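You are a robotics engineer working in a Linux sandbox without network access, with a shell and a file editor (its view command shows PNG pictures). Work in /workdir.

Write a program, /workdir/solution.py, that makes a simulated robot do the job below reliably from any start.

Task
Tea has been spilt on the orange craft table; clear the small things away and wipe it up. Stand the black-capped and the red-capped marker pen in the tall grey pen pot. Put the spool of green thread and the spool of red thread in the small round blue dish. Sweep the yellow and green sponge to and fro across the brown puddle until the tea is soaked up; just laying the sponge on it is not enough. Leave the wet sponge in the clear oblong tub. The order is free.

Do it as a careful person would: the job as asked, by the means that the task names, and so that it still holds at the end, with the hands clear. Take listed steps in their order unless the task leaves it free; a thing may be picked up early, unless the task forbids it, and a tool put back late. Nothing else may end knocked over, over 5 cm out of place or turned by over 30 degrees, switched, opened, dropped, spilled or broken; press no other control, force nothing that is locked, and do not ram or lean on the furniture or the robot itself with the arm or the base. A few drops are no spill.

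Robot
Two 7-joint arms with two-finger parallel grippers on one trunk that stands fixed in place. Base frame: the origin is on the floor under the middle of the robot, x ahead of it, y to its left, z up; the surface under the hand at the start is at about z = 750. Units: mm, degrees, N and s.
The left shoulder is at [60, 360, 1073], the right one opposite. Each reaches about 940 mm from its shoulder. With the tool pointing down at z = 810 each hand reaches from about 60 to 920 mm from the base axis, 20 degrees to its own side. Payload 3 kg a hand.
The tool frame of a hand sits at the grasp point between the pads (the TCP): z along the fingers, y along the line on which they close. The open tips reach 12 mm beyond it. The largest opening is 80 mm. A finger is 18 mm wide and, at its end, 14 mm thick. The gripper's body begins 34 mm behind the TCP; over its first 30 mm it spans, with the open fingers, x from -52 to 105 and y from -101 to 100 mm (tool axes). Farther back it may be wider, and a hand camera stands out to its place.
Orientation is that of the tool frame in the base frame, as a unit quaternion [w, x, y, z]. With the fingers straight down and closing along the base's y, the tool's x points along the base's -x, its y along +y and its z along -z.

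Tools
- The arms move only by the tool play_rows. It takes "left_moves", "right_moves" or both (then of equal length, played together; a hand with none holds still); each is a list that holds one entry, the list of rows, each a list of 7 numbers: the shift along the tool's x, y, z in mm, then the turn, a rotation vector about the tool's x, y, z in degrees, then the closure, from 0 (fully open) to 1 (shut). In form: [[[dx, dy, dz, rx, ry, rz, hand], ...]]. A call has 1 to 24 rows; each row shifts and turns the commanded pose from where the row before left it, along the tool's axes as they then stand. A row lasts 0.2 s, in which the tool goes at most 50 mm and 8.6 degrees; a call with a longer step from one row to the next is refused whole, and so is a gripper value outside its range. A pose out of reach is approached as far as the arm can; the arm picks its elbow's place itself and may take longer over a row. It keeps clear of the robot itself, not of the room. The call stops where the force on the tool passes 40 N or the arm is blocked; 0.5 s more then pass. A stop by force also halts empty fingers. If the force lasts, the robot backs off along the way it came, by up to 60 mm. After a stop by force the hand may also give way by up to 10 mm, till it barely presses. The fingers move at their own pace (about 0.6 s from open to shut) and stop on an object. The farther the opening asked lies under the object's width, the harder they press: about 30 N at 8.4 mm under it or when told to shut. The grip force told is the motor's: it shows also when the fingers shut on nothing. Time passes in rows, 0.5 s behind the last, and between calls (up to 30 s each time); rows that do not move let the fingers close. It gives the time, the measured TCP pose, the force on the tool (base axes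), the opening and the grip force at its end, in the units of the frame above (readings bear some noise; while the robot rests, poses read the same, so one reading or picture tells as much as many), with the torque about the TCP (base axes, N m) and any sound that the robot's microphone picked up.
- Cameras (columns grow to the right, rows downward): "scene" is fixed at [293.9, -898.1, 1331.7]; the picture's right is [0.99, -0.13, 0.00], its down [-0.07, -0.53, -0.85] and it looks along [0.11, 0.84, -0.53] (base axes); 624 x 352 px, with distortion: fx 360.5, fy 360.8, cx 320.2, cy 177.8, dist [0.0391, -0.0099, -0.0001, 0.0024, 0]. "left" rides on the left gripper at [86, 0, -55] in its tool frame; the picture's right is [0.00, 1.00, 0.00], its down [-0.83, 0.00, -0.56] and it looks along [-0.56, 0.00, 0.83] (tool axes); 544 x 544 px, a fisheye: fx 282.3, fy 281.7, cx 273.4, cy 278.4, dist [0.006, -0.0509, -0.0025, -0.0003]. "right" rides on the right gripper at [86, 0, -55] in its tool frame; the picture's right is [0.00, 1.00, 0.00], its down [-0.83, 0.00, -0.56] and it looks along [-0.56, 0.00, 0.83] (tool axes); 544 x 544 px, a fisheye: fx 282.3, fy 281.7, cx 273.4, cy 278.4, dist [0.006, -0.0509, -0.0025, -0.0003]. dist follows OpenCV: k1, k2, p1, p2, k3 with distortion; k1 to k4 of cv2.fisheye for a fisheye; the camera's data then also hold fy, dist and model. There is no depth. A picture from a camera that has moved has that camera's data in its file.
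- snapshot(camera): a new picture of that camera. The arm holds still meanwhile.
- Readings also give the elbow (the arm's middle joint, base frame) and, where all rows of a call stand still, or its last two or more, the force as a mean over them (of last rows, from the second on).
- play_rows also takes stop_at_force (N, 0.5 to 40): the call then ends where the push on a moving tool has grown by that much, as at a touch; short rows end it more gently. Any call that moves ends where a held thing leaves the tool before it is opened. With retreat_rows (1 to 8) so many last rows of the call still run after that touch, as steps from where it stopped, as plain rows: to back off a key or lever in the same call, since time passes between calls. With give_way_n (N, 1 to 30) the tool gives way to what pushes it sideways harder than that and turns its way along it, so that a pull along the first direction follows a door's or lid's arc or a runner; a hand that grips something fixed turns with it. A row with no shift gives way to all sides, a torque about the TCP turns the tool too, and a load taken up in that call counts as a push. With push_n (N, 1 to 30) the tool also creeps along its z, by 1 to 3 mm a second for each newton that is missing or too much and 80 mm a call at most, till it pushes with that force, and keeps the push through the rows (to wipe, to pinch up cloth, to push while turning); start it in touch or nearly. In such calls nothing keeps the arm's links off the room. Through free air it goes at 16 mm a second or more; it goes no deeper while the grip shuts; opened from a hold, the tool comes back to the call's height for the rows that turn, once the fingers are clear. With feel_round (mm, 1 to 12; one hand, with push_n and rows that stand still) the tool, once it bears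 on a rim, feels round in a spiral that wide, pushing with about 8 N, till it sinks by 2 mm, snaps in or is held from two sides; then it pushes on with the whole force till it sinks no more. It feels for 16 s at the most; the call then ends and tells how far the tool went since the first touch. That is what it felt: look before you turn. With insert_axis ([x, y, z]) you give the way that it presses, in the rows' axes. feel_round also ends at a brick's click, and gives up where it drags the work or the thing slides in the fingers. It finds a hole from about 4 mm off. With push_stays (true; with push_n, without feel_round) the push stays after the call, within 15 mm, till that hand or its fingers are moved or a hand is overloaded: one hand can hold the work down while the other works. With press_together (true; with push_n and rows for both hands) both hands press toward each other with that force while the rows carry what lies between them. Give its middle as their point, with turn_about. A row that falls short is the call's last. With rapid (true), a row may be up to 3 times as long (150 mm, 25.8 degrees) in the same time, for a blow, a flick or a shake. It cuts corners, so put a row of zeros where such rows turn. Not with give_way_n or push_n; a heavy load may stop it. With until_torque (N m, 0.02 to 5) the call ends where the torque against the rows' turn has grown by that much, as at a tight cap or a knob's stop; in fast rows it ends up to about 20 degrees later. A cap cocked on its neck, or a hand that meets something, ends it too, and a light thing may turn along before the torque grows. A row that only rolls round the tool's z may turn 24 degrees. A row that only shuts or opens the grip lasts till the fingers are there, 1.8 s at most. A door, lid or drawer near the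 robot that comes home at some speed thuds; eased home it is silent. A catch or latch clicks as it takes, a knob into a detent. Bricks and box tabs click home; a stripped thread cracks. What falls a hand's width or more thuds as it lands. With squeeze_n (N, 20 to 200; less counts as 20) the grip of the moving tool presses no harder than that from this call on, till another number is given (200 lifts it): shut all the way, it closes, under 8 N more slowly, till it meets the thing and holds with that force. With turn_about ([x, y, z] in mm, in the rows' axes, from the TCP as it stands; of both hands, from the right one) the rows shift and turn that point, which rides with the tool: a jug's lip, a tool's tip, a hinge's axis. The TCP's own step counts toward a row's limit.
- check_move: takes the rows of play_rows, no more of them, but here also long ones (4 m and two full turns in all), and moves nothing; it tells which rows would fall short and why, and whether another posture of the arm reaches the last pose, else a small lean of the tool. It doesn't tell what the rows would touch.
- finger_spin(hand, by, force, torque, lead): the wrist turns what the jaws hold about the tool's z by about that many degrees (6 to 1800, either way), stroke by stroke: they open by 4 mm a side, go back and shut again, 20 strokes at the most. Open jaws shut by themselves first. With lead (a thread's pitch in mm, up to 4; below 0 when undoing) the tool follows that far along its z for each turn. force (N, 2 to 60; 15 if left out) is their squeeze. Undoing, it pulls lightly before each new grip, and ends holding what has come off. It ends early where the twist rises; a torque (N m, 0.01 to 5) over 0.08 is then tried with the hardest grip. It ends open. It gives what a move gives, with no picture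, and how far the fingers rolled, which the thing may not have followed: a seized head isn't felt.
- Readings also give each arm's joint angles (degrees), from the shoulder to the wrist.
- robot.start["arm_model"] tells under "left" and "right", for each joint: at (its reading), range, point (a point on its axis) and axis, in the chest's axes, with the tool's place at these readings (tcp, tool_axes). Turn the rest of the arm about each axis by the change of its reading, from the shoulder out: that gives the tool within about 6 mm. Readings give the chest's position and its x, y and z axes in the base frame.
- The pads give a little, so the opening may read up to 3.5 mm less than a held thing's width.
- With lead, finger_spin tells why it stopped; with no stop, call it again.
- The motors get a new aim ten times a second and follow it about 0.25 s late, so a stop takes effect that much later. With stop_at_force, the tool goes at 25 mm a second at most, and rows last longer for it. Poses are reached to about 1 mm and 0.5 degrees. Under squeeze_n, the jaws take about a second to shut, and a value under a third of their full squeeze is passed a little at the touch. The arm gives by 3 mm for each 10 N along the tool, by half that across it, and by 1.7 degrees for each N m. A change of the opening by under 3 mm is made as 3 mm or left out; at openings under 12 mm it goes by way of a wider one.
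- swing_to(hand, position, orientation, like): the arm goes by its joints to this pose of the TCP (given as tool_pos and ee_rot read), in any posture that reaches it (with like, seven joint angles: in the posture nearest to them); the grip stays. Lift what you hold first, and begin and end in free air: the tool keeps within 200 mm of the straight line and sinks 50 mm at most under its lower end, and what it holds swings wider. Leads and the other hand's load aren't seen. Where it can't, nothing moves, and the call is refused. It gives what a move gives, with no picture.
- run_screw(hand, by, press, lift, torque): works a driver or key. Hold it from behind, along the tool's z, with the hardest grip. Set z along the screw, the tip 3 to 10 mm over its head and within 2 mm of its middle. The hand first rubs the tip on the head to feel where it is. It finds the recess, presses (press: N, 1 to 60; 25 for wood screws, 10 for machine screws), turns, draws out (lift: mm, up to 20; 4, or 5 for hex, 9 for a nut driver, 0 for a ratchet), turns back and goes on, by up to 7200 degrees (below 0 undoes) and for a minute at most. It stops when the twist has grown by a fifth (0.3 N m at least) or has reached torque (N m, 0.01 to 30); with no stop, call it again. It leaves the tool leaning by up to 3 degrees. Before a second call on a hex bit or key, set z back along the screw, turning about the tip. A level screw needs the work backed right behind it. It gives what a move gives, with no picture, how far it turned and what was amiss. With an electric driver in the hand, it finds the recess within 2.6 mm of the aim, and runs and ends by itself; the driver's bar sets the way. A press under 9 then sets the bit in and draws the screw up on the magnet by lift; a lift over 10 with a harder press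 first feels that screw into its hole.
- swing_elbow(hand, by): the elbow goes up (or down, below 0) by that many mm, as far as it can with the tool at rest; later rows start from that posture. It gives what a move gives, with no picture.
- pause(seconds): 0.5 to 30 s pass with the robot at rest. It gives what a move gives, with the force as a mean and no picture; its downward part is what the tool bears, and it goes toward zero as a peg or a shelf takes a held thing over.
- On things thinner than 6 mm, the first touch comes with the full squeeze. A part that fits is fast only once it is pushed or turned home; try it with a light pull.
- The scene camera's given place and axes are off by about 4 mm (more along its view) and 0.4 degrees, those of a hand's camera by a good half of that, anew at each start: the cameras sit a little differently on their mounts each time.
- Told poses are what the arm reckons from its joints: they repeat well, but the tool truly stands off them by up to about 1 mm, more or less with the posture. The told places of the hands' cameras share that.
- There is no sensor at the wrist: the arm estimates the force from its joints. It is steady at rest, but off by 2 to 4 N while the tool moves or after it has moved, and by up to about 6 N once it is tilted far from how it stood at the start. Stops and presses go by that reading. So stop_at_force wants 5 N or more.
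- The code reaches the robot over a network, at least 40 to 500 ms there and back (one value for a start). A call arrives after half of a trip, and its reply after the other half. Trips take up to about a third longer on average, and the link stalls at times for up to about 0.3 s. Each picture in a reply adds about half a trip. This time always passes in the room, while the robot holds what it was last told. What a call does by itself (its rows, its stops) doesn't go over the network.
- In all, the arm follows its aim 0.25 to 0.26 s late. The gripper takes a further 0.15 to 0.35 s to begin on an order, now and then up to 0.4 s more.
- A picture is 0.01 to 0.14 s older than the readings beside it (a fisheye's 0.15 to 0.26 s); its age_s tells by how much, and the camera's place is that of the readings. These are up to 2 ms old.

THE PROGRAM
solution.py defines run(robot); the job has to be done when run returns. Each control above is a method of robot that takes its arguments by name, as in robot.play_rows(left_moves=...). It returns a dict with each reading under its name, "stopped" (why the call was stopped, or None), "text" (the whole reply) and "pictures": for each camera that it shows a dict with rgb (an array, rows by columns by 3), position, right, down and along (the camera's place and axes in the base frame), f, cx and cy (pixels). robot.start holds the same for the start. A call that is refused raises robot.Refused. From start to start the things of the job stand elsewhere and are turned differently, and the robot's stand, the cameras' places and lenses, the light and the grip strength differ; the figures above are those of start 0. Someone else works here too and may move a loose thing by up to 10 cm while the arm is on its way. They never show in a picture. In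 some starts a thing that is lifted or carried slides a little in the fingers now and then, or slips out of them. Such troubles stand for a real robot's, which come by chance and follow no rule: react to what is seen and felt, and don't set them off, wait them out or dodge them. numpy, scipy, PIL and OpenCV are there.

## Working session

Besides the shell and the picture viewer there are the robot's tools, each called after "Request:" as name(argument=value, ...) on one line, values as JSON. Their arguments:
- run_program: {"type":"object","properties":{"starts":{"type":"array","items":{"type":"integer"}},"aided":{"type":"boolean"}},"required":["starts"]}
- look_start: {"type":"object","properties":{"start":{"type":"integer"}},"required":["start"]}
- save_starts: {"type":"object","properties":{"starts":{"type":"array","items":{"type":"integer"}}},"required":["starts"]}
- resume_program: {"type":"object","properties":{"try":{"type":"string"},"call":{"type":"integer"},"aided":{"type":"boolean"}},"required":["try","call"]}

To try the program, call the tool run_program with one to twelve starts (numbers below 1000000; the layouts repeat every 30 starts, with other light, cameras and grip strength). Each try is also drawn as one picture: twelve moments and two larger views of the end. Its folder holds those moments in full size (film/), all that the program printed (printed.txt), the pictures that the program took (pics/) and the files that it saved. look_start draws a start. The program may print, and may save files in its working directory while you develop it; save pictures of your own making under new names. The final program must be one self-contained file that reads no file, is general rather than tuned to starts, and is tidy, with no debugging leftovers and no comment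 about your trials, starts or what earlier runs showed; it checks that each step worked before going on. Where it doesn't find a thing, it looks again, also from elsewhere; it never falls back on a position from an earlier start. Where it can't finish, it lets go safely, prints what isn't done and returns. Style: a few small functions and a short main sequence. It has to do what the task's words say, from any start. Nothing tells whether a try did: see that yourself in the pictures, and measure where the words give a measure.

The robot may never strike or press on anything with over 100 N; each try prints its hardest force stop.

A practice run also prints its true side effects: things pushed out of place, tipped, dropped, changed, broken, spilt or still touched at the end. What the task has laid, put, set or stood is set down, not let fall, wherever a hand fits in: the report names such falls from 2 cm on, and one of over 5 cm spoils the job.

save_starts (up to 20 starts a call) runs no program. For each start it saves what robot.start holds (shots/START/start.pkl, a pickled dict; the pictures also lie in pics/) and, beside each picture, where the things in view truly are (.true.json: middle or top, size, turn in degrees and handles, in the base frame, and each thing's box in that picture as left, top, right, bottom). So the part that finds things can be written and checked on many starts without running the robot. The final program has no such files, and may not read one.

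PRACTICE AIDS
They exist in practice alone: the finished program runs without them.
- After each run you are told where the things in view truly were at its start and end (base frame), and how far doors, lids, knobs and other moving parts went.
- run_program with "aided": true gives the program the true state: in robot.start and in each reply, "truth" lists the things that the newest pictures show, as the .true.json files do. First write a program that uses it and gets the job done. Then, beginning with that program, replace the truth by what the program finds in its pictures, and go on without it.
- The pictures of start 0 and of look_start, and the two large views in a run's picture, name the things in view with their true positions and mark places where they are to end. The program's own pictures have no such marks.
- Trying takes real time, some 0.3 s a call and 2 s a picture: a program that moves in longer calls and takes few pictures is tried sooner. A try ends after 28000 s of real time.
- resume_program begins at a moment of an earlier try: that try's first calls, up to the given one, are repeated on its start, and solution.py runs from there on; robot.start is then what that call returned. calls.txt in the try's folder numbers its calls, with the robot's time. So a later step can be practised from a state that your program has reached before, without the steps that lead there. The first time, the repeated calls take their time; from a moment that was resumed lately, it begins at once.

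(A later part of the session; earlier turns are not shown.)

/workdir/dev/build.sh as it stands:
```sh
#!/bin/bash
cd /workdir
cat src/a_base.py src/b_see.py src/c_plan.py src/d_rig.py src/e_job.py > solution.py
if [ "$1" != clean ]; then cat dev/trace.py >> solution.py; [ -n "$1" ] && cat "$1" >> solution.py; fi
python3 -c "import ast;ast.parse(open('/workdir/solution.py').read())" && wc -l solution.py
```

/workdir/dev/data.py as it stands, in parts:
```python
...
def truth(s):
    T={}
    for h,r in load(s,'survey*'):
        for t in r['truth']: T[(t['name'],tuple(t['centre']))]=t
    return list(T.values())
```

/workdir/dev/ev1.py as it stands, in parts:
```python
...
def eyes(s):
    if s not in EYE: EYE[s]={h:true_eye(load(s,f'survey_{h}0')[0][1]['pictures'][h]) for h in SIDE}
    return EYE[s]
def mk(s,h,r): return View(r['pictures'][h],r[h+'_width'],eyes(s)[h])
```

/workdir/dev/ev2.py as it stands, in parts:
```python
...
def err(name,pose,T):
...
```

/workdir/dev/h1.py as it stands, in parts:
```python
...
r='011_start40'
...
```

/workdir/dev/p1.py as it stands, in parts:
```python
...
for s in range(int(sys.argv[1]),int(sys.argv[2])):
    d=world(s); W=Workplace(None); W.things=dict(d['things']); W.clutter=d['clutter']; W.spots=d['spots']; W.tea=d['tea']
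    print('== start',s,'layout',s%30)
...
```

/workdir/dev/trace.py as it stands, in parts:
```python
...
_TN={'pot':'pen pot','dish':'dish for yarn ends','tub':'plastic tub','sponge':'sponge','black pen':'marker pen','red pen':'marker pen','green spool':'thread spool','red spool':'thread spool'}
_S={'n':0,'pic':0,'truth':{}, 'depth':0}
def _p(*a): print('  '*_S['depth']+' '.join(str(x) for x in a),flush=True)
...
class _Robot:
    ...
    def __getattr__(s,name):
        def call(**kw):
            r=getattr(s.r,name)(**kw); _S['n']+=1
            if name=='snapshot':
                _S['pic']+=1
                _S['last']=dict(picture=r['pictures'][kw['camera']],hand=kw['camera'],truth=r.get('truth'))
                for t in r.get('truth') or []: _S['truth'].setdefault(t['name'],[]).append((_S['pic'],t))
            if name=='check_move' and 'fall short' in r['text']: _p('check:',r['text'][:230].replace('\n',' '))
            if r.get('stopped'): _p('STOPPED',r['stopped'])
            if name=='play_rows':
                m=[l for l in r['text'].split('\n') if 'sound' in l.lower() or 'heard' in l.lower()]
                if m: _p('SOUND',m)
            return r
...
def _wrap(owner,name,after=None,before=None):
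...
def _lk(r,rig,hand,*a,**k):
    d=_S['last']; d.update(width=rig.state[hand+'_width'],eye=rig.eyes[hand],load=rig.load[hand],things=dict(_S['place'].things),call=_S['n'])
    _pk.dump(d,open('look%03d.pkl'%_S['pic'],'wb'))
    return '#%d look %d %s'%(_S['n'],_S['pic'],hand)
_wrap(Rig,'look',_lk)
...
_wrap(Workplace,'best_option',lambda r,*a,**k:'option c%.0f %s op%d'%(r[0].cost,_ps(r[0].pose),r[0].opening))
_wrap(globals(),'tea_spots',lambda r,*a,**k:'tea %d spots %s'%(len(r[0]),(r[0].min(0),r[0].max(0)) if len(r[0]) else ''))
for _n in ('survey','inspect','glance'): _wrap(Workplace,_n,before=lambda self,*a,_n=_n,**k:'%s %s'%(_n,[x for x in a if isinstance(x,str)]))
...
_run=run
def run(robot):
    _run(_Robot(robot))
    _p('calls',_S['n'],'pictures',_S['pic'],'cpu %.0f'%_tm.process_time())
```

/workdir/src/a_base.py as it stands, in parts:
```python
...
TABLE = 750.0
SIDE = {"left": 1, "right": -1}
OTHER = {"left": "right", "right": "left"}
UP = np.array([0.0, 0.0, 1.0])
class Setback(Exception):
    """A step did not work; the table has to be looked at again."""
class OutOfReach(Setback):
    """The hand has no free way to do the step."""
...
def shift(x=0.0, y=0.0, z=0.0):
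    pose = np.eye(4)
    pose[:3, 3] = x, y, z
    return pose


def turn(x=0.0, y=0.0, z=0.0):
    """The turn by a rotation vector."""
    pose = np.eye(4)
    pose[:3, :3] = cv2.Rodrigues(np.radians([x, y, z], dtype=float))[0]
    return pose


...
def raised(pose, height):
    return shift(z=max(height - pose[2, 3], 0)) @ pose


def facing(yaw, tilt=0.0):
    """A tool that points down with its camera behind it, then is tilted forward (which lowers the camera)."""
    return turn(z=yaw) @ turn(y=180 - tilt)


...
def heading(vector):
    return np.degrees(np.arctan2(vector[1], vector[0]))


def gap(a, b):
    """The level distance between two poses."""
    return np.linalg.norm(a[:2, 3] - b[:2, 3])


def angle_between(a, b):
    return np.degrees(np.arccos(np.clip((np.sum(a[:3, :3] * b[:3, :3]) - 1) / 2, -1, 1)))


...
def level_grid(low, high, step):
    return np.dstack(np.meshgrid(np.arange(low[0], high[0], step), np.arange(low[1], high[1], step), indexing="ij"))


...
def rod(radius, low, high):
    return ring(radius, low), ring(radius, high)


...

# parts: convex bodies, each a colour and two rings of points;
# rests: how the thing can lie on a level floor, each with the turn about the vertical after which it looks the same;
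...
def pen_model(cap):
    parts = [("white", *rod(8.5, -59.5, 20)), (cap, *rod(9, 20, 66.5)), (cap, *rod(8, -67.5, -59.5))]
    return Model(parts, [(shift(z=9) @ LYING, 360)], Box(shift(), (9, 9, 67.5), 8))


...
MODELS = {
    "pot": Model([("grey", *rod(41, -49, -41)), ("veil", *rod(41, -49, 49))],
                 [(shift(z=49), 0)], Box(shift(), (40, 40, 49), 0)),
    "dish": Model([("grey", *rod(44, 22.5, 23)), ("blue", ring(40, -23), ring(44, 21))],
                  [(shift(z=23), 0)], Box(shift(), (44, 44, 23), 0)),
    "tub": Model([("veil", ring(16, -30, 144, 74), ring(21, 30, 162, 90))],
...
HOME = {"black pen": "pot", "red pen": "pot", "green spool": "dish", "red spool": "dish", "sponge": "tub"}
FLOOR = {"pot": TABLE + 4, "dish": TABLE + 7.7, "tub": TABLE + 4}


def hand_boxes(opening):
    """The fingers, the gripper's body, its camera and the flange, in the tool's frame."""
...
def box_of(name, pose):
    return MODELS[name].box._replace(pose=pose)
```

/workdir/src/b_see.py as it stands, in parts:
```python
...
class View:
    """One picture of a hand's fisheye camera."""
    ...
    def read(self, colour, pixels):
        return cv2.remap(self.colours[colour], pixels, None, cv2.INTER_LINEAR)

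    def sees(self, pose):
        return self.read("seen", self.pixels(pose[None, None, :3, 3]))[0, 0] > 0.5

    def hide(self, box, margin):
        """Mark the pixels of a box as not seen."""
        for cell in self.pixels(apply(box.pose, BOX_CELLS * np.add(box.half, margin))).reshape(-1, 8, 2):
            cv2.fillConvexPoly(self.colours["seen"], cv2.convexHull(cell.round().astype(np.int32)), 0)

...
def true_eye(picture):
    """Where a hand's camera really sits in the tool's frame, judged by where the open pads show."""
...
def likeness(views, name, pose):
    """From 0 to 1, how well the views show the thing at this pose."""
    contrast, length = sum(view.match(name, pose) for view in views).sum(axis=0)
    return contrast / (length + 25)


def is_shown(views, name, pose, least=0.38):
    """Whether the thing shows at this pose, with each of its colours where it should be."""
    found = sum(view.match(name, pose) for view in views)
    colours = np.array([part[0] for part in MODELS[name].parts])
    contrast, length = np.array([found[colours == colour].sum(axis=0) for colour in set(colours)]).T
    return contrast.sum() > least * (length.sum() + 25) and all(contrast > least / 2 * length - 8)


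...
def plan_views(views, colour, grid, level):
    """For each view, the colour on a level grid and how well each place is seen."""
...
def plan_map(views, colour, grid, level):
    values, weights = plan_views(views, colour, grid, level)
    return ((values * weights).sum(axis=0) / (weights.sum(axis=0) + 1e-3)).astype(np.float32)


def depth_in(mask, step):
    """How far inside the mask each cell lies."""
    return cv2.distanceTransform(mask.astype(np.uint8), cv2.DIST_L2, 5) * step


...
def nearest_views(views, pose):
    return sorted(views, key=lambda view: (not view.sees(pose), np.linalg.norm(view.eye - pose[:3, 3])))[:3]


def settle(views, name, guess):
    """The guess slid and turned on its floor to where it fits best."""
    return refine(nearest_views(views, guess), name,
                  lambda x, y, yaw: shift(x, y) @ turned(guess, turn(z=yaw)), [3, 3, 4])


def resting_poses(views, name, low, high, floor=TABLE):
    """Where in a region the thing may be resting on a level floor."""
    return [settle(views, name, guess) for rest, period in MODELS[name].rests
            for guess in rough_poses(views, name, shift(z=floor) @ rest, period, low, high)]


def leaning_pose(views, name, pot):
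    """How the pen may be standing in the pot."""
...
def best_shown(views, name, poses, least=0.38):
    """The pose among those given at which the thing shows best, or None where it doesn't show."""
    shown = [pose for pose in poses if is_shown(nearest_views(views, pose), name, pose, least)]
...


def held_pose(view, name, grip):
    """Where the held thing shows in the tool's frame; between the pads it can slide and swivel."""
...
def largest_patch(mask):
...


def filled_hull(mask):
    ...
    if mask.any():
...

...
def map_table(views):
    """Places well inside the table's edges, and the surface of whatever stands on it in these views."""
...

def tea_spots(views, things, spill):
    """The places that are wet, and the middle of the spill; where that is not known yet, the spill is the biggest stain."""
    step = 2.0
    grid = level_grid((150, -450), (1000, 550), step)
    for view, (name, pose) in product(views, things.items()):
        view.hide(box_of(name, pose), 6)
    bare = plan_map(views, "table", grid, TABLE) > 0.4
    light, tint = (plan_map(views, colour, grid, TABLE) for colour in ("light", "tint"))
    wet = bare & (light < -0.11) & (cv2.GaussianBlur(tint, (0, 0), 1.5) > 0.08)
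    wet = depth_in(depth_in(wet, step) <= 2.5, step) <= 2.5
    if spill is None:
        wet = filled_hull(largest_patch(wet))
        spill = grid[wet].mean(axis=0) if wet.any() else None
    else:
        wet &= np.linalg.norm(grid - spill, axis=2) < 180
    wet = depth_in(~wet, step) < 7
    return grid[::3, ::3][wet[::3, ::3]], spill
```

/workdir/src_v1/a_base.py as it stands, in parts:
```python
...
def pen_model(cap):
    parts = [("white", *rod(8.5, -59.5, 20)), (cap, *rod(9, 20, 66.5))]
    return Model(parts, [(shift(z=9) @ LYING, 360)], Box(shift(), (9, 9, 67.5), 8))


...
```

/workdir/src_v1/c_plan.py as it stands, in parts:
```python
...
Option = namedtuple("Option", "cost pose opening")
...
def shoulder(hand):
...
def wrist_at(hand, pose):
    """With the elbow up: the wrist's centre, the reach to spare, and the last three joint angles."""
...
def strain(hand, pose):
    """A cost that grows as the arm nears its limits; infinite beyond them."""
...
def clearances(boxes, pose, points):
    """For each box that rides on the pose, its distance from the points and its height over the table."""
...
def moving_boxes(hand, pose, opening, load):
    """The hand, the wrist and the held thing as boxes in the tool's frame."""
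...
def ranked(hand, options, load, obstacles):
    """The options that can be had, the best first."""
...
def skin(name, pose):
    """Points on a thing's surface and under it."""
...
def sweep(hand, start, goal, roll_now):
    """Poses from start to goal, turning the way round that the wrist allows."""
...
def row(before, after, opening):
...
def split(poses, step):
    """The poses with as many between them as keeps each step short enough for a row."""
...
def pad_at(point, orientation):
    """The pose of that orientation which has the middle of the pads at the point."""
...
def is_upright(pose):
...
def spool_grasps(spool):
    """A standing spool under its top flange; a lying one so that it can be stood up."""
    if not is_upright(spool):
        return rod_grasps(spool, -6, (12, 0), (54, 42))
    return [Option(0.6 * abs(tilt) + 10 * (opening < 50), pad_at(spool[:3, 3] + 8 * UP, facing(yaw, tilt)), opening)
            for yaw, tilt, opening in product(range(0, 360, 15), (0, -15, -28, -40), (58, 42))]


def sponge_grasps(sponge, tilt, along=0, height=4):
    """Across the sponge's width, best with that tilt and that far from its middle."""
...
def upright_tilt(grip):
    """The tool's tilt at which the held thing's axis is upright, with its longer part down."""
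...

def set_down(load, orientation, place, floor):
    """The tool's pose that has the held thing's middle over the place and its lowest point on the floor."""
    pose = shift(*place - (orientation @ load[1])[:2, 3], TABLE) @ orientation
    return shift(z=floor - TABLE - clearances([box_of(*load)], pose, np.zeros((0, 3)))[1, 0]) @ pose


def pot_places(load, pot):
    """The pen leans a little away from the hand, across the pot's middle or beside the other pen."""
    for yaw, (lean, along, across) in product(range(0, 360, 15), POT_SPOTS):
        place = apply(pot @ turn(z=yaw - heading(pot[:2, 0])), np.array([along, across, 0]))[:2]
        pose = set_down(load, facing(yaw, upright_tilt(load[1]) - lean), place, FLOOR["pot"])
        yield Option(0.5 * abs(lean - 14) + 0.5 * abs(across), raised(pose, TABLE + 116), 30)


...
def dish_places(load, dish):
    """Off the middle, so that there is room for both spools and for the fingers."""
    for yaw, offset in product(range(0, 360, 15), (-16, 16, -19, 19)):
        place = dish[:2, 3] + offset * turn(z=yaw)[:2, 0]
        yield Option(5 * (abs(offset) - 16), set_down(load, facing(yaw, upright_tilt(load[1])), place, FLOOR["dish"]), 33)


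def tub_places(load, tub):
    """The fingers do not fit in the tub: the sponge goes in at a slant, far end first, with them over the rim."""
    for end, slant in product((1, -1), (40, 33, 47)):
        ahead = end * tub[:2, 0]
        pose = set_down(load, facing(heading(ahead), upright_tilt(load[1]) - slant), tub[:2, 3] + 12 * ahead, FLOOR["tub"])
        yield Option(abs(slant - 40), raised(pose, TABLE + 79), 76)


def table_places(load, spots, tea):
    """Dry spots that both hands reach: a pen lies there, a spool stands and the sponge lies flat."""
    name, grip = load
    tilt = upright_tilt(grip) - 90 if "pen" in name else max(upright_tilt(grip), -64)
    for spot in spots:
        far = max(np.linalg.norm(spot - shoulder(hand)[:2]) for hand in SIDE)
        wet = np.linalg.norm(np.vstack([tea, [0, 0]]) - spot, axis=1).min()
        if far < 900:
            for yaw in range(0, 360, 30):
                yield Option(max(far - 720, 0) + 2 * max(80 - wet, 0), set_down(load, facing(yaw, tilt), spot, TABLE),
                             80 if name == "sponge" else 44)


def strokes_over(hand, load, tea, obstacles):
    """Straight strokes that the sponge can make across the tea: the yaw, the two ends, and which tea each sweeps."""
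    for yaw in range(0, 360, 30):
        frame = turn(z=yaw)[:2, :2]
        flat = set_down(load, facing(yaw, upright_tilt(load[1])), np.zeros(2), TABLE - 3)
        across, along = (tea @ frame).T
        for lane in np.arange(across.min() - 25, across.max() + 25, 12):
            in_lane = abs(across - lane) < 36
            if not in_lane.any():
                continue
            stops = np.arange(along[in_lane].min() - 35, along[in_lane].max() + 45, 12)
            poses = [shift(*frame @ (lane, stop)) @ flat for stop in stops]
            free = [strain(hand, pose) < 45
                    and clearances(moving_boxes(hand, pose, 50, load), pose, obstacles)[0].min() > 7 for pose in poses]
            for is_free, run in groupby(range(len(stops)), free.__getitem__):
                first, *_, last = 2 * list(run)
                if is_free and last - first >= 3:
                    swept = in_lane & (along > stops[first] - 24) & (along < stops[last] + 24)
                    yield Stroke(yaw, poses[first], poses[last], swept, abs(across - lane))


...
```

```bash
cd /workdir && python3 - <<'EOF'
p='src/a_base.py'; s=open(p).read()
s=s.replace(''', (cap, *rod(8, -67.5, -59.5))]''',''']''')
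open(p,'w').write(s)

p='src/b_see.py'; s=open(p).read()
i=s.index('def tea_spots')
s=s[:i]+'''def table_shades(views, grid):
    """Where the bare table shows on the grid, and how bright it is there in red, green and blue."""
    shades, weights = plan_views(views, "shade", grid, TABLE)
    shade = np.sum(shades * weights[..., None], axis=0) / (weights.sum(axis=0)[..., None] + 1e-3)
    return plan_map(views, "table", grid, TABLE) > 0.4, shade.astype(np.float32)


def find_puddle(views):
    """Spots that cover the biggest brown stain."""
    step = 2.0
    grid = level_grid((150, -450), (1000, 550), step)
    bare, shade = table_shades(views, grid)
    brown = bare & (shade[..., 0] < -0.11) & (cv2.GaussianBlur(shade[..., 0] - shade[..., 2], (0, 0), 1.5) > 0.08)
    puddle = filled_hull(largest_patch(depth_in(depth_in(brown, step) <= 2.5, step) <= 2.5))
    return grid[::3, ::3][(depth_in(~puddle, step) < 7)[::3, ::3]]


def find_stains(view, centre):
    """Spots that cover the tea left round the centre; unlike a shadow, it has crisp edges."""
    step = 1.5
    grid = level_grid(centre - 190, centre + 190, step)
    bare, shade = table_shades([view], grid)

    def slope(blur):
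        return np.hypot(*np.gradient(cv2.GaussianBlur(shade[..., :2].mean(axis=2), (0, 0), blur / step), step))

    edges = (slope(1.5) - slope(6) > 0.012) & (depth_in(bare, step) > 7) & (np.linalg.norm(grid - centre, axis=2) < 190)
    stains = depth_in(depth_in(~edges, step) < 20, step) > 14
    return grid[::4, ::4][stains[::4, ::4]]
'''
open(p,'w').write(s)

p='src/c_plan.py'; s=open(p).read()
s=s.replace('''    """A standing spool under its top flange; a lying one so that it can be stood up."""''','''    """A standing spool by its top flange; a lying one so that it can be stood up."""''')
s=s.replace("pad_at(spool[:3, 3] + 8 * UP, facing(yaw, tilt))","pad_at(spool[:3, 3] + 19.5 * UP, facing(yaw, tilt))")
s=s.replace('''def set_down(load, orientation, place, floor):
    """The tool's pose that has the held thing's middle over the place and its lowest point on the floor."""
    pose = shift(*place - (orientation @ load[1])[:2, 3], TABLE) @ orientation
    return shift(z=floor - TABLE - clearances([box_of(*load)], pose, np.zeros((0, 3)))[1, 0]) @ pose
''','''def set_down(load, orientation, place, floor, rim=TABLE + 2):
    """The tool's pose with the held thing over the place, down on the floor or as near it as the fingers get over the rim."""
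    pose = shift(*place - (orientation @ load[1])[:2, 3], TABLE) @ orientation
    heights = TABLE + clearances([box_of(*load), *hand_boxes(40)[:6]], pose, np.zeros((0, 3)))[1]
    return shift(z=max(floor - heights[0], rim - heights[1:].min())) @ pose
''')
s=s.replace('''        pose = set_down(load, facing(yaw, upright_tilt(load[1]) - lean), place, FLOOR["pot"])
        yield Option(0.5 * abs(lean - 14) + 0.5 * abs(across), raised(pose, TABLE + 116), 30)''','''        pose = set_down(load, facing(yaw, upright_tilt(load[1]) - lean), place, FLOOR["pot"] - 2, RIM["pot"] + 5)
        yield Option(0.5 * abs(lean - 14) + 0.5 * abs(across), pose, 32)''')
s=s.replace('''    """Off the middle, so that there is room for both spools and for the fingers."""
    for yaw, offset in product(range(0, 360, 15), (-16, 16, -19, 19)):
        place = dish[:2, 3] + offset * turn(z=yaw)[:2, 0]
        yield Option(5 * (abs(offset) - 16), set_down(load, facing(yaw, upright_tilt(load[1])), place, FLOOR["dish"]), 33)''','''    """Off the middle, so that there is room for both spools; the fingers would jam in the dish and stay over it."""
    for yaw, offset in product(range(0, 360, 15), (-17.5, 17.5, -20.5, 20.5)):
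        place = dish[:2, 3] + offset * turn(z=yaw)[:2, 0]
        pose = set_down(load, facing(yaw, upright_tilt(load[1])), place, FLOOR["dish"], RIM["dish"] + 1.5)
        yield Option(6 * (abs(offset) - 17.5), pose, 40)''')
s=s.replace('''        pose = set_down(load, facing(heading(ahead), upright_tilt(load[1]) - slant), tub[:2, 3] + 12 * ahead, FLOOR["tub"])
        yield Option(abs(slant - 40), raised(pose, TABLE + 79), 76)''','''        orientation = facing(heading(ahead), upright_tilt(load[1]) - slant)
        yield Option(abs(slant - 40), set_down(load, orientation, tub[:2, 3] + 12 * ahead, FLOOR["tub"], RIM["tub"] + 3), 76)''')
s=s.replace('''set_down(load, facing(yaw, tilt), spot, TABLE),''','''set_down(load, facing(yaw, tilt), spot, TABLE - 1),''')
s=s.replace("free = [strain(hand, pose) < 45","free = [strain(hand, pose) < 18")
open(p,'w').write(s)

p='src/a_base.py'; s=open(p).read()
s=s.replace('''FLOOR = {"pot": TABLE + 4, "dish": TABLE + 7.7, "tub": TABLE + 4}
''','''FLOOR = {"pot": TABLE + 4, "dish": TABLE + 7.7, "tub": TABLE + 4}
RIM = {"pot": TABLE + 98, "dish": TABLE + 46, "tub": TABLE + 61}
''')
open(p,'w').write(s)
EOF
cat > src/d_rig.py <<'EOF'


# ---------------------------------------------------------------- the robot

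# The opening to ask for, and the widths between which the fingers stop when they have the thing.
GRIPS = {"pen": (0, 10, 25), "spool": (0, 12, 33), "sponge": (47, 40, 60)}
SURVEY = [(560, 170, 1100), (700, 330, 1080), (480, 480, 1100)]
SECOND_SURVEY = [(380, 140, 1030), (660, 90, 1030), (640, 600, 1030), (400, 560, 1030)]
WHOLE_TABLE = (130, -900), (1050, 900)


def kind(name):
    return name.split()[-1]


def hand_for(pose):
    return "left" if pose[1, 3] > 0 else "right"


def is_near(a, b, distance, angle):
    return np.linalg.norm(a[:3, 3] - b[:3, 3]) < distance and angle_between(a, b) < angle


class Rig:
    """The two arms, and what each holds: the thing's name and its pose in the tool's frame."""

    def __init__(self, robot):
        self.robot = robot
        self.state = dict(robot.start)
        self.eyes = {hand: true_eye(robot.start["pictures"][hand]) for hand in SIDE}
        self.offset = dict.fromkeys(SIDE, np.zeros(3))
        self.opening = dict.fromkeys(SIDE, 80)
        self.load = dict.fromkeys(SIDE)

    def pose(self, hand):
        w, x, y, z = self.state[hand + "_ee_rot"]
        pose = shift(*self.state[hand + "_tool_pos"] + self.offset[hand])
        pose[:3, :3] = Rotation.from_quat([x, y, z, w]).as_matrix()
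        return pose

    def rows(self, hand, poses):
        return [[float(value) for value in row(before, after, self.opening[hand])]
                for before, after in zip(poses, poses[1:])]

    def can_follow(self, hand, poses):
        rows = self.rows(hand, [self.pose(hand), *poses])
        return "fall short" not in self.robot.check_move(**{hand + "_moves": [rows]})["text"]

    def play(self, hand, rows, **options):
        self.state.update(self.robot.play_rows(**{hand + "_moves": [rows]}, **options))
        if self.load[hand] and not self.grips(hand, self.load[hand][0]):
            name, self.load[hand] = self.load[hand][0], None
            raise Setback(f"the {name} slipped out")

    def move(self, hand, poses, step=45, **options):
        """Go through the poses; tells whether the hand got to the last one."""
        path = split([self.pose(hand), *poses], step)
        rows = self.rows(hand, path + path[-1:])
        for first in range(0, len(rows), 24):
            self.play(hand, rows[first:first + 24], **options)
            if self.state["stopped"]:
                break
        return is_near(self.pose(hand), path[-1], 5, 4)

    def lift(self, hand, by):
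        self.move(hand, [shift(z=by) @ self.pose(hand)], step=20)

    def raise_elbow(self, hand):
        """The elbow creeps sideways over many moves, while the plans count on it being up."""
        if abs(self.state[hand + "_joint angles"][4]) > wrist_at(hand, self.pose(hand)).twist + 20:
            self.state.update(self.robot.swing_elbow(hand=hand, by=200))

    def set_fingers(self, hand, opening):
        self.opening[hand] = opening
        self.play(hand, self.rows(hand, [shift()] * 4))

    def grips(self, hand, name):
        least, most = GRIPS[kind(name)][1:]
        return least < self.state[hand + "_width"] < most and self.state[hand + "_finger_force"] > 1

    def look(self, hand):
        """A new view; it also shows where a held pen or spool has slid to in the fingers."""
        picture = self.robot.snapshot(camera=hand)["pictures"][hand]
        view = View(picture, self.state[hand + "_width"], self.eyes[hand])
        self.offset[hand] = view.tool[:3, 3] - self.state[hand + "_tool_pos"]
        if self.load[hand]:
            name, grip = self.load[hand]
            seen = None if name == "sponge" else held_pose(view, name, grip)
            self.load[hand] = name, grip if seen is None else seen
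            view.hide(box_of(name, view.tool @ self.load[hand][1]), 3)
        return view


class Workplace:
    """What is known of the table, and how to get about over it."""

    def __init__(self, rig):
        self.rig = rig
        self.things = {}
        self.spots, self.clutter = np.zeros((0, 2)), np.zeros((0, 3))
        self.puddle = np.zeros((0, 2))
        self.misses = []

    def obstacles(self, but=None):
        return np.vstack([self.clutter, *(skin(name, pose) for name, pose in self.things.items() if name != but)])

    def is_home(self, name):
        return name in self.things and HOME[name] in self.things and gap(self.things[name], self.things[HOME[name]]) < 42

    def route(self, hand, goal, obstacles):
        """The lowest way to the goal that keeps clear of everything."""
        start, load = self.rig.pose(hand), self.rig.load[hand]
        if is_near(start, goal, 15, 6):
            return [goal]
        for height in np.arange(min(start[2, 3], goal[2, 3], 1080), 1100, 20):
            path = sweep(hand, raised(start, height), raised(goal, height), self.rig.state[hand + "_joint angles"][6])
            if all(clearances(moving_boxes(hand, pose, 80, load), pose, obstacles).min() > 22 for pose in path):
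                break
        return path + [goal]

    def travel(self, hand, goal):
        for _ in range(2):
            if not is_near(self.rig.pose(hand), goal, 8, 4):
                self.rig.move(hand, self.route(hand, goal, self.obstacles()))
                self.rig.raise_elbow(hand)

    def go_to_post(self, hand, post):
        x, y, z = post
        self.travel(hand, shift(x, y * SIDE[hand], z) @ facing(0, -10))

    def park(self, hand):
        self.go_to_post(hand, SURVEY[-1])

    def find(self, views, name, low, high):
        """Note where the thing shows in a region, on the table or in its container; tells whether it does."""
        poses = resting_poses(views, name, low, high)
        home = self.things.get(HOME.get(name))
        if home is not None and np.all((low < home[:2, 3]) & (home[:2, 3] < high)):
            poses += ([leaning_pose(views, name, home)] if "pen" in name else
                      resting_poses(views, name, home[:2, 3] - 27, home[:2, 3] + 27, FLOOR[HOME[name]]))
        if name in self.things:
            poses.append(settle(views, name, self.things[name]))
        pose = best_shown(views, name, poses)
        if pose is not None:
            self.things[name] = pose
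        return pose is not None

    def find_near(self, views, name, pose):
        return self.find(views, name, pose[:2, 3] - 140, pose[:2, 3] + 140)

    def hide_things(self, views):
        for view, (name, pose) in product(views, self.things.items()):
            view.hide(box_of(name, pose), 7)

    def survey(self, posts=SURVEY):
        """Find everything anew."""
        views = []
        for hand in SIDE:
            for post in posts:
                self.go_to_post(hand, post)
                views.append(self.rig.look(hand))
            self.park(hand)
        held = [load[0] for load in self.rig.load.values() if load]
        self.things = {}
        complete = all([self.find(views, name, *WHOLE_TABLE) for name in MODELS if name not in held])
        self.hide_things(views)
        if complete or not len(self.spots):
            self.spots, self.clutter = map_table(views)
        if not len(self.puddle):
            self.puddle = find_puddle(views[::len(posts)])

    def glance(self, hand, target):
        """Look again at a thing and at its neighbours; tells whether it still shows."""
        views, centre = [self.rig.look(hand)], self.things[target]
        found = self.find_near(views, target, centre)
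        for name, pose in list(self.things.items()):
            if HOME.get(name) == target and gap(pose, centre) < 42:
                self.things[name] = shift(*(self.things[target] - centre)[:2, 3]) @ pose
                if gap(centre, self.things[target]) > 6:
                    self.find_near(views, name, pose)
            elif name != target and gap(pose, centre) < 280 and views[0].sees(pose) and not is_shown(views, name, pose, 0.2):
                self.find_near(views, name, pose)
        return found

    def best_option(self, hand, options, hover, obstacles):
        """The best option that the arm can get to, and the way to the hovering pose over it."""
        now = self.rig.pose(hand)

        def with_effort(option):
            turning = angle_between(now, hover(option.pose))
            missed = sum(is_near(miss, option.pose, 8, 8) for miss in self.misses)
            return option._replace(cost=option.cost + 0.08 * turning + 8 * (turning > 6) + 30 * missed)

        for _, option in zip(range(25), ranked(hand, map(with_effort, options), self.rig.load[hand], obstacles)):
            route = self.route(hand, hover(option.pose), self.obstacles())
            if self.rig.can_follow(hand, route + descent(route[-1], option)):
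                return option, route
        raise OutOfReach(f"the {hand} hand has no way there")

    def approach(self, hand, target, options, hover):
        """Hover over the best of the options for the target, until a look from there bears it out."""
        for looks in range(6):
            obstacles = self.obstacles(but=None if self.rig.load[hand] else target)
            option, route = self.best_option(hand, options(self.things[target]), hover, obstacles)
            if looks and is_near(self.rig.pose(hand), route[-1], 15, 6):
                return option
            if not self.rig.move(hand, route):
                self.misses.append(option.pose)
                raise Setback(f"the way to the {target} was barred")
            if not self.glance(hand, target):
                raise Setback(f"the {target} is not where it was")
        raise Setback(f"the {target} does not stay put")

    def inspect(self, hand, name):
        """Look for a thing in and round its container, from here and then from other sides."""
        home, views = self.things[HOME[name]], []
        for yaw in (None, 0, 55, -55):
            if yaw is not None:
                yaw += heading(home[:3, 3] - shoulder(hand))
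                self.travel(hand, shift(*home[:2, 3], home[2, 3] + 160) @ turn(z=yaw) @ shift(x=-35) @ facing(0, -10))
            views.append(self.rig.look(hand))
            self.find_near(views, HOME[name], home)
            if self.find_near(views, name, home):
                return

    def tea_left(self, hand):
        """Look at the spill from close by."""
        centre = self.puddle.mean(axis=0)
        self.travel(hand, shift(min(centre[0] + 40, 700), centre[1], 1000) @ facing(0))
        view = self.rig.look(hand)
        self.park(hand)
        self.hide_things([view])
        return find_stains(view, centre)


def descent(hover, option):
    """From hovering, straight down to the option."""
    return [raised(option.pose, hover[2, 3]), option.pose]
EOF
cat > src/e_job.py <<'EOF'


# ---------------------------------------------------------------- the job

def hovering(rise, pitch=0):
    return lambda pose: shift(z=rise) @ pose @ turn(y=-pitch)


GRASPS = {"pen": pen_grasps, "spool": spool_grasps, "sponge": lambda sponge: sponge_grasps(sponge, 0, 32, 9)}
PLACES = {"pot": (pot_places, hovering(150)), "dish": (dish_places, hovering(75)), "tub": (tub_places, hovering(110, 35))}


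def pick(place, hand, name, grasps):
    rig = place.rig
    place.park(OTHER[hand])
    rig.opening[hand] = 80
    option = place.approach(hand, name, grasps, hovering(100))
    rig.opening[hand] = option.opening
    arrived = rig.move(hand, descent(rig.pose(hand), option), stop_at_force=10)
    if arrived:
        rig.set_fingers(hand, GRIPS[kind(name)][0])
    if not (arrived and rig.grips(hand, name)):
        place.misses.append(option.pose)
        rig.set_fingers(hand, option.opening)
        raise Setback(f"the fingers missed the {name}")
    rig.load[hand] = name, np.linalg.inv(option.pose) @ place.things.pop(name)
    rig.lift(hand, 30)


def fetch(place, hand, name, grasps):
    """Pick a thing up with this hand, or else with the other; gives the hand that has it."""
    try:
        pick(place, hand, name, grasps)
    except OutOfReach:
        hand = OTHER[hand]
        pick(place, hand, name, grasps)
    return hand


def let_down(place, hand, option):
    """Lower the held thing until it rests, let go and rise again."""
    rig, hover = place.rig, place.rig.pose(hand)
    name, over = rig.load[hand][0], raised(option.pose, hover[2, 3])
    if not is_near(hover, over, 15, 8):
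        rig.move(hand, [over])
    if rig.move(hand, [over, shift(z=7) @ option.pose], stop_at_force=10):
        rig.move(hand, [option.pose], step=1.5, stop_at_force=6)
    if rig.pose(hand)[2, 3] > option.pose[2, 3] + 12:
        place.misses.append(option.pose)
        raise Setback(f"something is in the way of the {name}")
    rig.look(hand)
    rig.load[hand] = None
    rig.set_fingers(hand, option.opening)
    rig.move(hand, [over, hover], step=25)


def set_aside(place, hand):
    """Put the held thing on a free spot of the table."""
    rig = place.rig
    rig.look(hand)
    name, grip = rig.load[hand]
    here = rig.pose(hand)
    options = [option._replace(cost=option.cost + 0.1 * gap(here, option.pose))
               for option in table_places(rig.load[hand], place.spots, place.puddle)]
    option, route = place.best_option(hand, options, hovering(45), place.obstacles())
    if not rig.move(hand, route):
        raise Setback(f"the way for the {name} was barred")
    let_down(place, hand, option)
    place.things[name] = option.pose @ grip


def empty_hands(place):
    for hand in SIDE:
        if place.rig.load[hand]:
            place.park(OTHER[hand])
            set_aside(place, hand)


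def search(place, name):
    """Look for a thing from more and more places until it and its container are known."""
    for posts in (SURVEY, SECOND_SURVEY):
        if not (name in place.things and HOME[name] in place.things):
            place.survey(posts)
    if name not in place.things and HOME[name] in place.things:
        place.inspect(hand_for(place.things[HOME[name]]), name)
    return name in place.things and HOME[name] in place.things


def put_away(place, name):
    """One go at getting a thing into its container, or else to where the next go can."""
    home = HOME[name]
    hand, (places, hover) = hand_for(place.things[home]), PLACES[home]
    toppled = kind(name) == "spool" and not is_upright(place.things[name])
    if fetch(place, hand, name, GRASPS[kind(name)]) == hand and not toppled:
        let_down(place, hand, place.approach(hand, home, lambda pose: places(place.rig.load[hand], pose), hover))
        place.inspect(hand, name)


def recover(place, setback):
    """Rise clear and look at the table again."""
    print("trying again:", setback)
    for hand in SIDE:
        if place.rig.pose(hand)[2, 3] < TABLE + 200:
            place.rig.lift(hand, 70)
        if not place.rig.load[hand]:
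            place.rig.opening[hand] = 80
        place.park(hand)
    place.survey()


def persist(place, step, goes):
    """Repeat a step until it tells that it is through, recovering from each setback."""
    setback = None
    for _ in range(goes):
        try:
            if setback:
                recover(place, setback)
            setback = None
            if step():
                return
        except Setback as trouble:
            setback = trouble


def stow(place, name):
    def step():
        empty_hands(place)
        if not search(place, name) or place.is_home(name):
            return True
        put_away(place, name)

    persist(place, step, 8)


def sweep_tea(place, hand, tea):
    """Sweep the held sponge to and fro, lane by lane, over the tea that this hand can get at."""
    rig, obstacles = place.rig, place.obstacles()
    strokes = list(strokes_over(hand, rig.load[hand], tea, obstacles))
    wet, yaw = np.ones(len(tea), bool), None

    def worth(stroke):
        gain = np.sum((stroke.swept & wet) * (1 - stroke.off_middle / 250))
        return gain * (1 if stroke.yaw == yaw else 0.7) * (1 - angle_between(rig.pose(hand), stroke.start) / 1000)

    while strokes:
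        stroke = strokes.pop(int(np.argmax([worth(stroke) for stroke in strokes])))
        if worth(stroke) < 0.012 * len(tea):
            break
        start, end = sorted([stroke.start, stroke.end], key=lambda pose: gap(pose, rig.pose(hand)))
        route = place.route(hand, shift(z=12) @ start, obstacles)
        if not rig.can_follow(hand, route + [start, end]):
            continue
        if not (rig.move(hand, route) and rig.move(hand, [shift(z=6) @ start, start, start, end, start], step=15)):
            raise Setback("the sponge was held up")
        wet, yaw = wet & ~stroke.swept, stroke.yaw
    place.park(hand)


def wipe_up(place):
    """Wipe until no tea shows; tells whether that came about."""
    rig, tea = place.rig, place.puddle

    def step():
        nonlocal tea
        reach = {hand: np.percentile(np.linalg.norm(tea - shoulder(hand)[:2], axis=1), 95) for hand in SIDE}
        hand = min(SIDE, key=lambda hand: max(reach[hand], 780) - 30 * bool(rig.load[hand]) + SIDE[hand])
        if not rig.load[hand]:
            empty_hands(place)
            if not search(place, "sponge"):
                return True
            hand = fetch(place, hand, "sponge", lambda sponge: sponge_grasps(sponge, -25 if reach[hand] > 790 else 0))
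        sweep_tea(place, hand, tea)
        tea = place.tea_left(OTHER[hand])
        return not len(tea)

    if len(tea):
        persist(place, step, 8)
    return len(place.puddle) and not len(tea)


def run(robot):
    place = Workplace(Rig(robot))
    place.survey()
    for name in ("black pen", "red pen", "green spool", "red spool"):
        stow(place, name)
    dry = wipe_up(place)
    stow(place, "sponge")
    for hand in SIDE:
        place.park(hand)
    left = [f"the {name} is not seen in the {HOME[name]}" for name in HOME if not place.is_home(name)]
    print("not done: " + "; ".join(left + ["tea is left"] * (not dry)) if left or not dry else "done")
EOF
python3 - <<'EOF'
p='/workdir/dev/trace.py'; s=open(p).read()
s=s.replace("""_wrap(globals(),'tea_spots',""","""for _n in ('find_puddle','find_stains'): _wrap(globals(),_n,""")
s=s.replace("""            if name=='snapshot':""","""            if r.get('clock',0)>_S['cap']: raise _Cap()
            if name=='swing_elbow': _p('elbow',kw,r[kw['hand']+'_joint angles'],r['clock'])
            if name=='snapshot':""")
s=s.replace("'depth':0}","'depth':0,'cap':620}\nclass _Cap(BaseException): pass")
s=s.replace("""    _run(_Robot(robot))""","""    try: _run(_Robot(robot))
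    except _Cap: _p('CAPPED')""")
s=s.replace("""    return '#%d look %d %s'%(_S['n'],_S['pic'],hand)""","""    x=''
    if rig.load[hand] and HOME[rig.load[hand][0]] in _S['place'].things:
        h=HOME[rig.load[hand][0]]; x='%s L%.2f'%(h,likeness([r],h,_S['place'].things[h]))
    return '#%d look %d %s %s'%(_S['n'],_S['pic'],hand,x)""")
open(p,'w').write(s)
p='/workdir/dev/p1.py'; s=open(p).read()
open(p,'w').write(s.replace(" W.tea=d['tea']"," W.puddle=d['tea']"))
EOF
export OMP_NUM_THREADS=1 OPENBLAS_NUM_THREADS=1; python3 dev/h1.py | cut -c1-150 | head -16;  python3 dev/p1.py 40 70 > /tmp/p1.txt; head -13 /tmp/p1.txt; cat /tmp/p1.txt | grep -E "==|NONE" | grep -B1 -v ==
```

```text
8 black pen nominal L0.66 [31.1  0.  36. ] 50.0 -> (array([30. ,  0. , 37.9]), np.float64(48.6), np.float64(0.71)) 0.3
36 red pen nominal L0.60 [31.1  0.  36. ] 50.0 -> (array([30.9, -0. , 40.3]), np.float64(49.2), np.float64(0.64)) 0.3
81 green spool nominal L0.44 [-2.1  0.  11.7] -15.0 -> (array([-2.5,  0. , 11.7]), np.float64(-16.5), np.float64(0.5)) 0.4
84 red spool nominal L0.52 [-2.1  0.  11.7] -15.0 -> (array([-5.7,  0. , 14.4]), np.float64(-15.8), np.float64(0.71)) 0.5
140 sponge nominal L0.35 [-1.7  0.   7.6] -25.0 -> (array([ 1.4,  0. , -0.2]), np.float64(-32.9), np.float64(0.56)) 0.2
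179 sponge nominal L0.39 [-32.   0.  13.] 0.0 -> (array([-31.5,   0. ,  19. ]), np.float64(8.3), np.float64(0.51)) 0.3
[9] black pen [623. 647. 816.] [-0.33 -0.39  0.86] L0.35 False [[10.0, 65.0], [65.0, 127.0]] {(613.0, 644.0, 819.0)} 0.3
[9] red pen [619. 652. 824.] [ 0.12  0.19 -0.97] L0.31 False [[36.0, 90.0], [0.0, 0.0]] {(613.0, 644.0, 819.0)} 0.4
[10] black pen [609. 650. 818.] [-0.09 -0.44  0.9 ] L0.35 False [[10.0, 28.0], [44.0, 99.0]] {(613.0, 644.0, 819.0)} 0.4
[10] red pen [626. 651. 817.] [-0.12  0.48 -0.87] L0.30 False [[51.0, 117.0], [0.0, 27.0]] {(613.0, 644.0, 819.0)} 0.3
[11] black pen [615. 649. 815.] [-0.18 -0.5   0.85] L0.52 True [[49.0, 95.0], [85.0, 139.0]] {(613.0, 644.0, 819.0)} 0.4
[11] red pen [613. 660. 816.] [ 0.35 -0.36 -0.86] L0.27 False [[46.0, 119.0], [0.0, 27.0]] {(613.0, 644.0, 819.0)} 0.3
[37] black pen [621. 631. 819.] [-0.28 -0.34  0.9 ] L0.55 True [[33.0, 65.0], [86.0, 127.0]] {(621.0, 631.0, 818.0), (628.0, 648.0, 816.0)} 0.3
[37] red pen [629. 647. 817.] [ 0.38 -0.29  0.87] L0.73 True [[75.0, 88.0], [109.0, 138.0]] {(621.0, 631.0, 818.0), (628.0, 648.0, 816.0)} 0.3
[36] black pen [616. 646. 811.] [-0.13 -0.6   0.79] L0.65 True [[71.0, 136.0], [126.0, 144.0]] {(621.0, 653.0, 971.0), (613.0, 644.0, 819.0)} 0.4
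[36] red pen [615. 655. 815.] [ 0.32 -0.43 -0.85] L0.31 False [[36.0, 90.0], [0.0, 0.0]] {(621.0, 653.0, 971.0), (613.0, 644.0, 819.0)} 0.4
== start 40 layout 10
  black pen   left [753. 502.] pick c3(sp143 b32 tw82 r-53 lean40 op46) place c3(sp46 b95 tw9 r-167 lean36 op32) 0.3s
  red pen     left [595. 259.] pick c0(sp63 b87 tw9 r10 lean40 op46) place c48(sp139 b66 tw51 r-133 lean47 op32) 0.9s
  green spool right [661. -54.] pick c0(sp128 b40 tw0 r-168 lean0 op58) place c57(sp222 b30 tw0 r-0 lean0 op40) 0.2s
  red spool   right [ 639. -116.] pick c2(sp174 b34 tw0 r-82 lean0 op58) place c66(sp255 b27 tw0 r-31 lean0 op40) 0.2s
  sponge      right [740. -72.] pick c0(sp82 b45 tw0 r-53 lean0 op80) place c48(sp78 b97 tw3 r-3 lean47 op76) 0.0s
== start 41 layout 11
  black pen   left [568. 147.] pick c18(sp272 b29 tw115 r26 lean40 op46) place c3(sp110 b84 tw14 r-162 lean36 op32) 0.3s
  red pen     left [643. 299.] pick c1(sp229 b36 tw85 r36 lean40 op46) place c48(sp217 b56 tw62 r-136 lean47 op32) 0.9s
  green spool right [ 818. -283.] pick c0(sp41 b54 tw0 r6 lean0 op58) place c52(sp176 b35 tw0 r-1 lean0 op40) 0.3s
  red spool   right [572. -35.] pick c4(sp196 b32 tw0 r-73 lean0 op58) place c61(sp211 b32 tw0 r-16 lean0 op40) 0.2s
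  sponge      right [ 565. -143.] pick c11(sp250 b24 tw0 r-90 lean0 op80) place c52(sp25 b95 tw5 r-9 lean33 op76) 0.0s
== start 42 layout 12
```

```bash
cd /workdir && python3 - <<'EOF'
p='src/a_base.py'; s=open(p).read()
s=s.replace('''parts = [("white", *rod(8.5, -59.5, 20)), (cap, *rod(9, 20, 66.5))]''','''parts = [(cap, *rod(9, 20, 66.5)), ("white", *rod(8.5, -59.5, 20))]''')
s=s.replace("# parts: convex bodies, each a colour and two rings of points;","# parts: convex bodies, each a colour and two rings of points, the most telling one first;")
open(p,'w').write(s)
p='src/b_see.py'; s=open(p).read()
s=s.replace('''    return contrast.sum() > least * (length.sum() + 25) and all(contrast > least / 2 * length - 8)''','''    return found[0, 0] > 10 and contrast.sum() > least * (length.sum() + 25) and all(contrast > least / 2 * length - 8)''')
open(p,'w').write(s)
EOF
cat > dev/ev4.py <<'EOF'
import sys; sys.path.insert(0,'dev')
from ev2 import *
for s in range(int(sys.argv[1]),int(sys.argv[2])):
    t0=time.time()
    views=[mk(s,h,r) for h,r in load(s,'survey*')]; T=truth(s); out=[]
    for name in MODELS:
        ps=resting_poses(views,name,*WHOLE_TABLE)
        good=[];bad=[]
        for p in ps:
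            e=err(name,p,T); nv=nearest_views(views,p); L=likeness(nv,name,p)
            (good if np.hypot(*e[:2])<6 and abs(e[2])<10 and ('spool' not in name or is_upright(p)) and (name!='sponge' or p[2,2]>0) else bad).append((L,is_shown(nv,name,p),e,p))
        g=max(good,key=lambda x:x[0],default=None); b=max([x for x in bad if x[1] and np.hypot(*x[2][:2])>25],key=lambda x:x[0],default=None)
        best=best_shown(views,name,ps)
        out.append('%s:%s%s%s'%(name[:5],'MISS' if g is None else '%.2f(%.0f,%.0f)'%(g[0],*g[2][:2]),'' if b is None else '/F%.2f@%d,%d'%(b[0],*b[3][:2,3]),'' if g is not None and best is g[3] else ' WRONG'))
    pd=find_puddle(views[::3])
    print(s,' '.join(out),len(pd),'%.0fs'%(time.time()-t0),flush=True)
EOF
export OMP_NUM_THREADS=1 OPENBLAS_NUM_THREADS=1; (nohup python3 dev/ev4.py 40 70 > /tmp/ev4.txt 2>&1 &) ; dev/build.sh
```

```text
1244 solution.py
```

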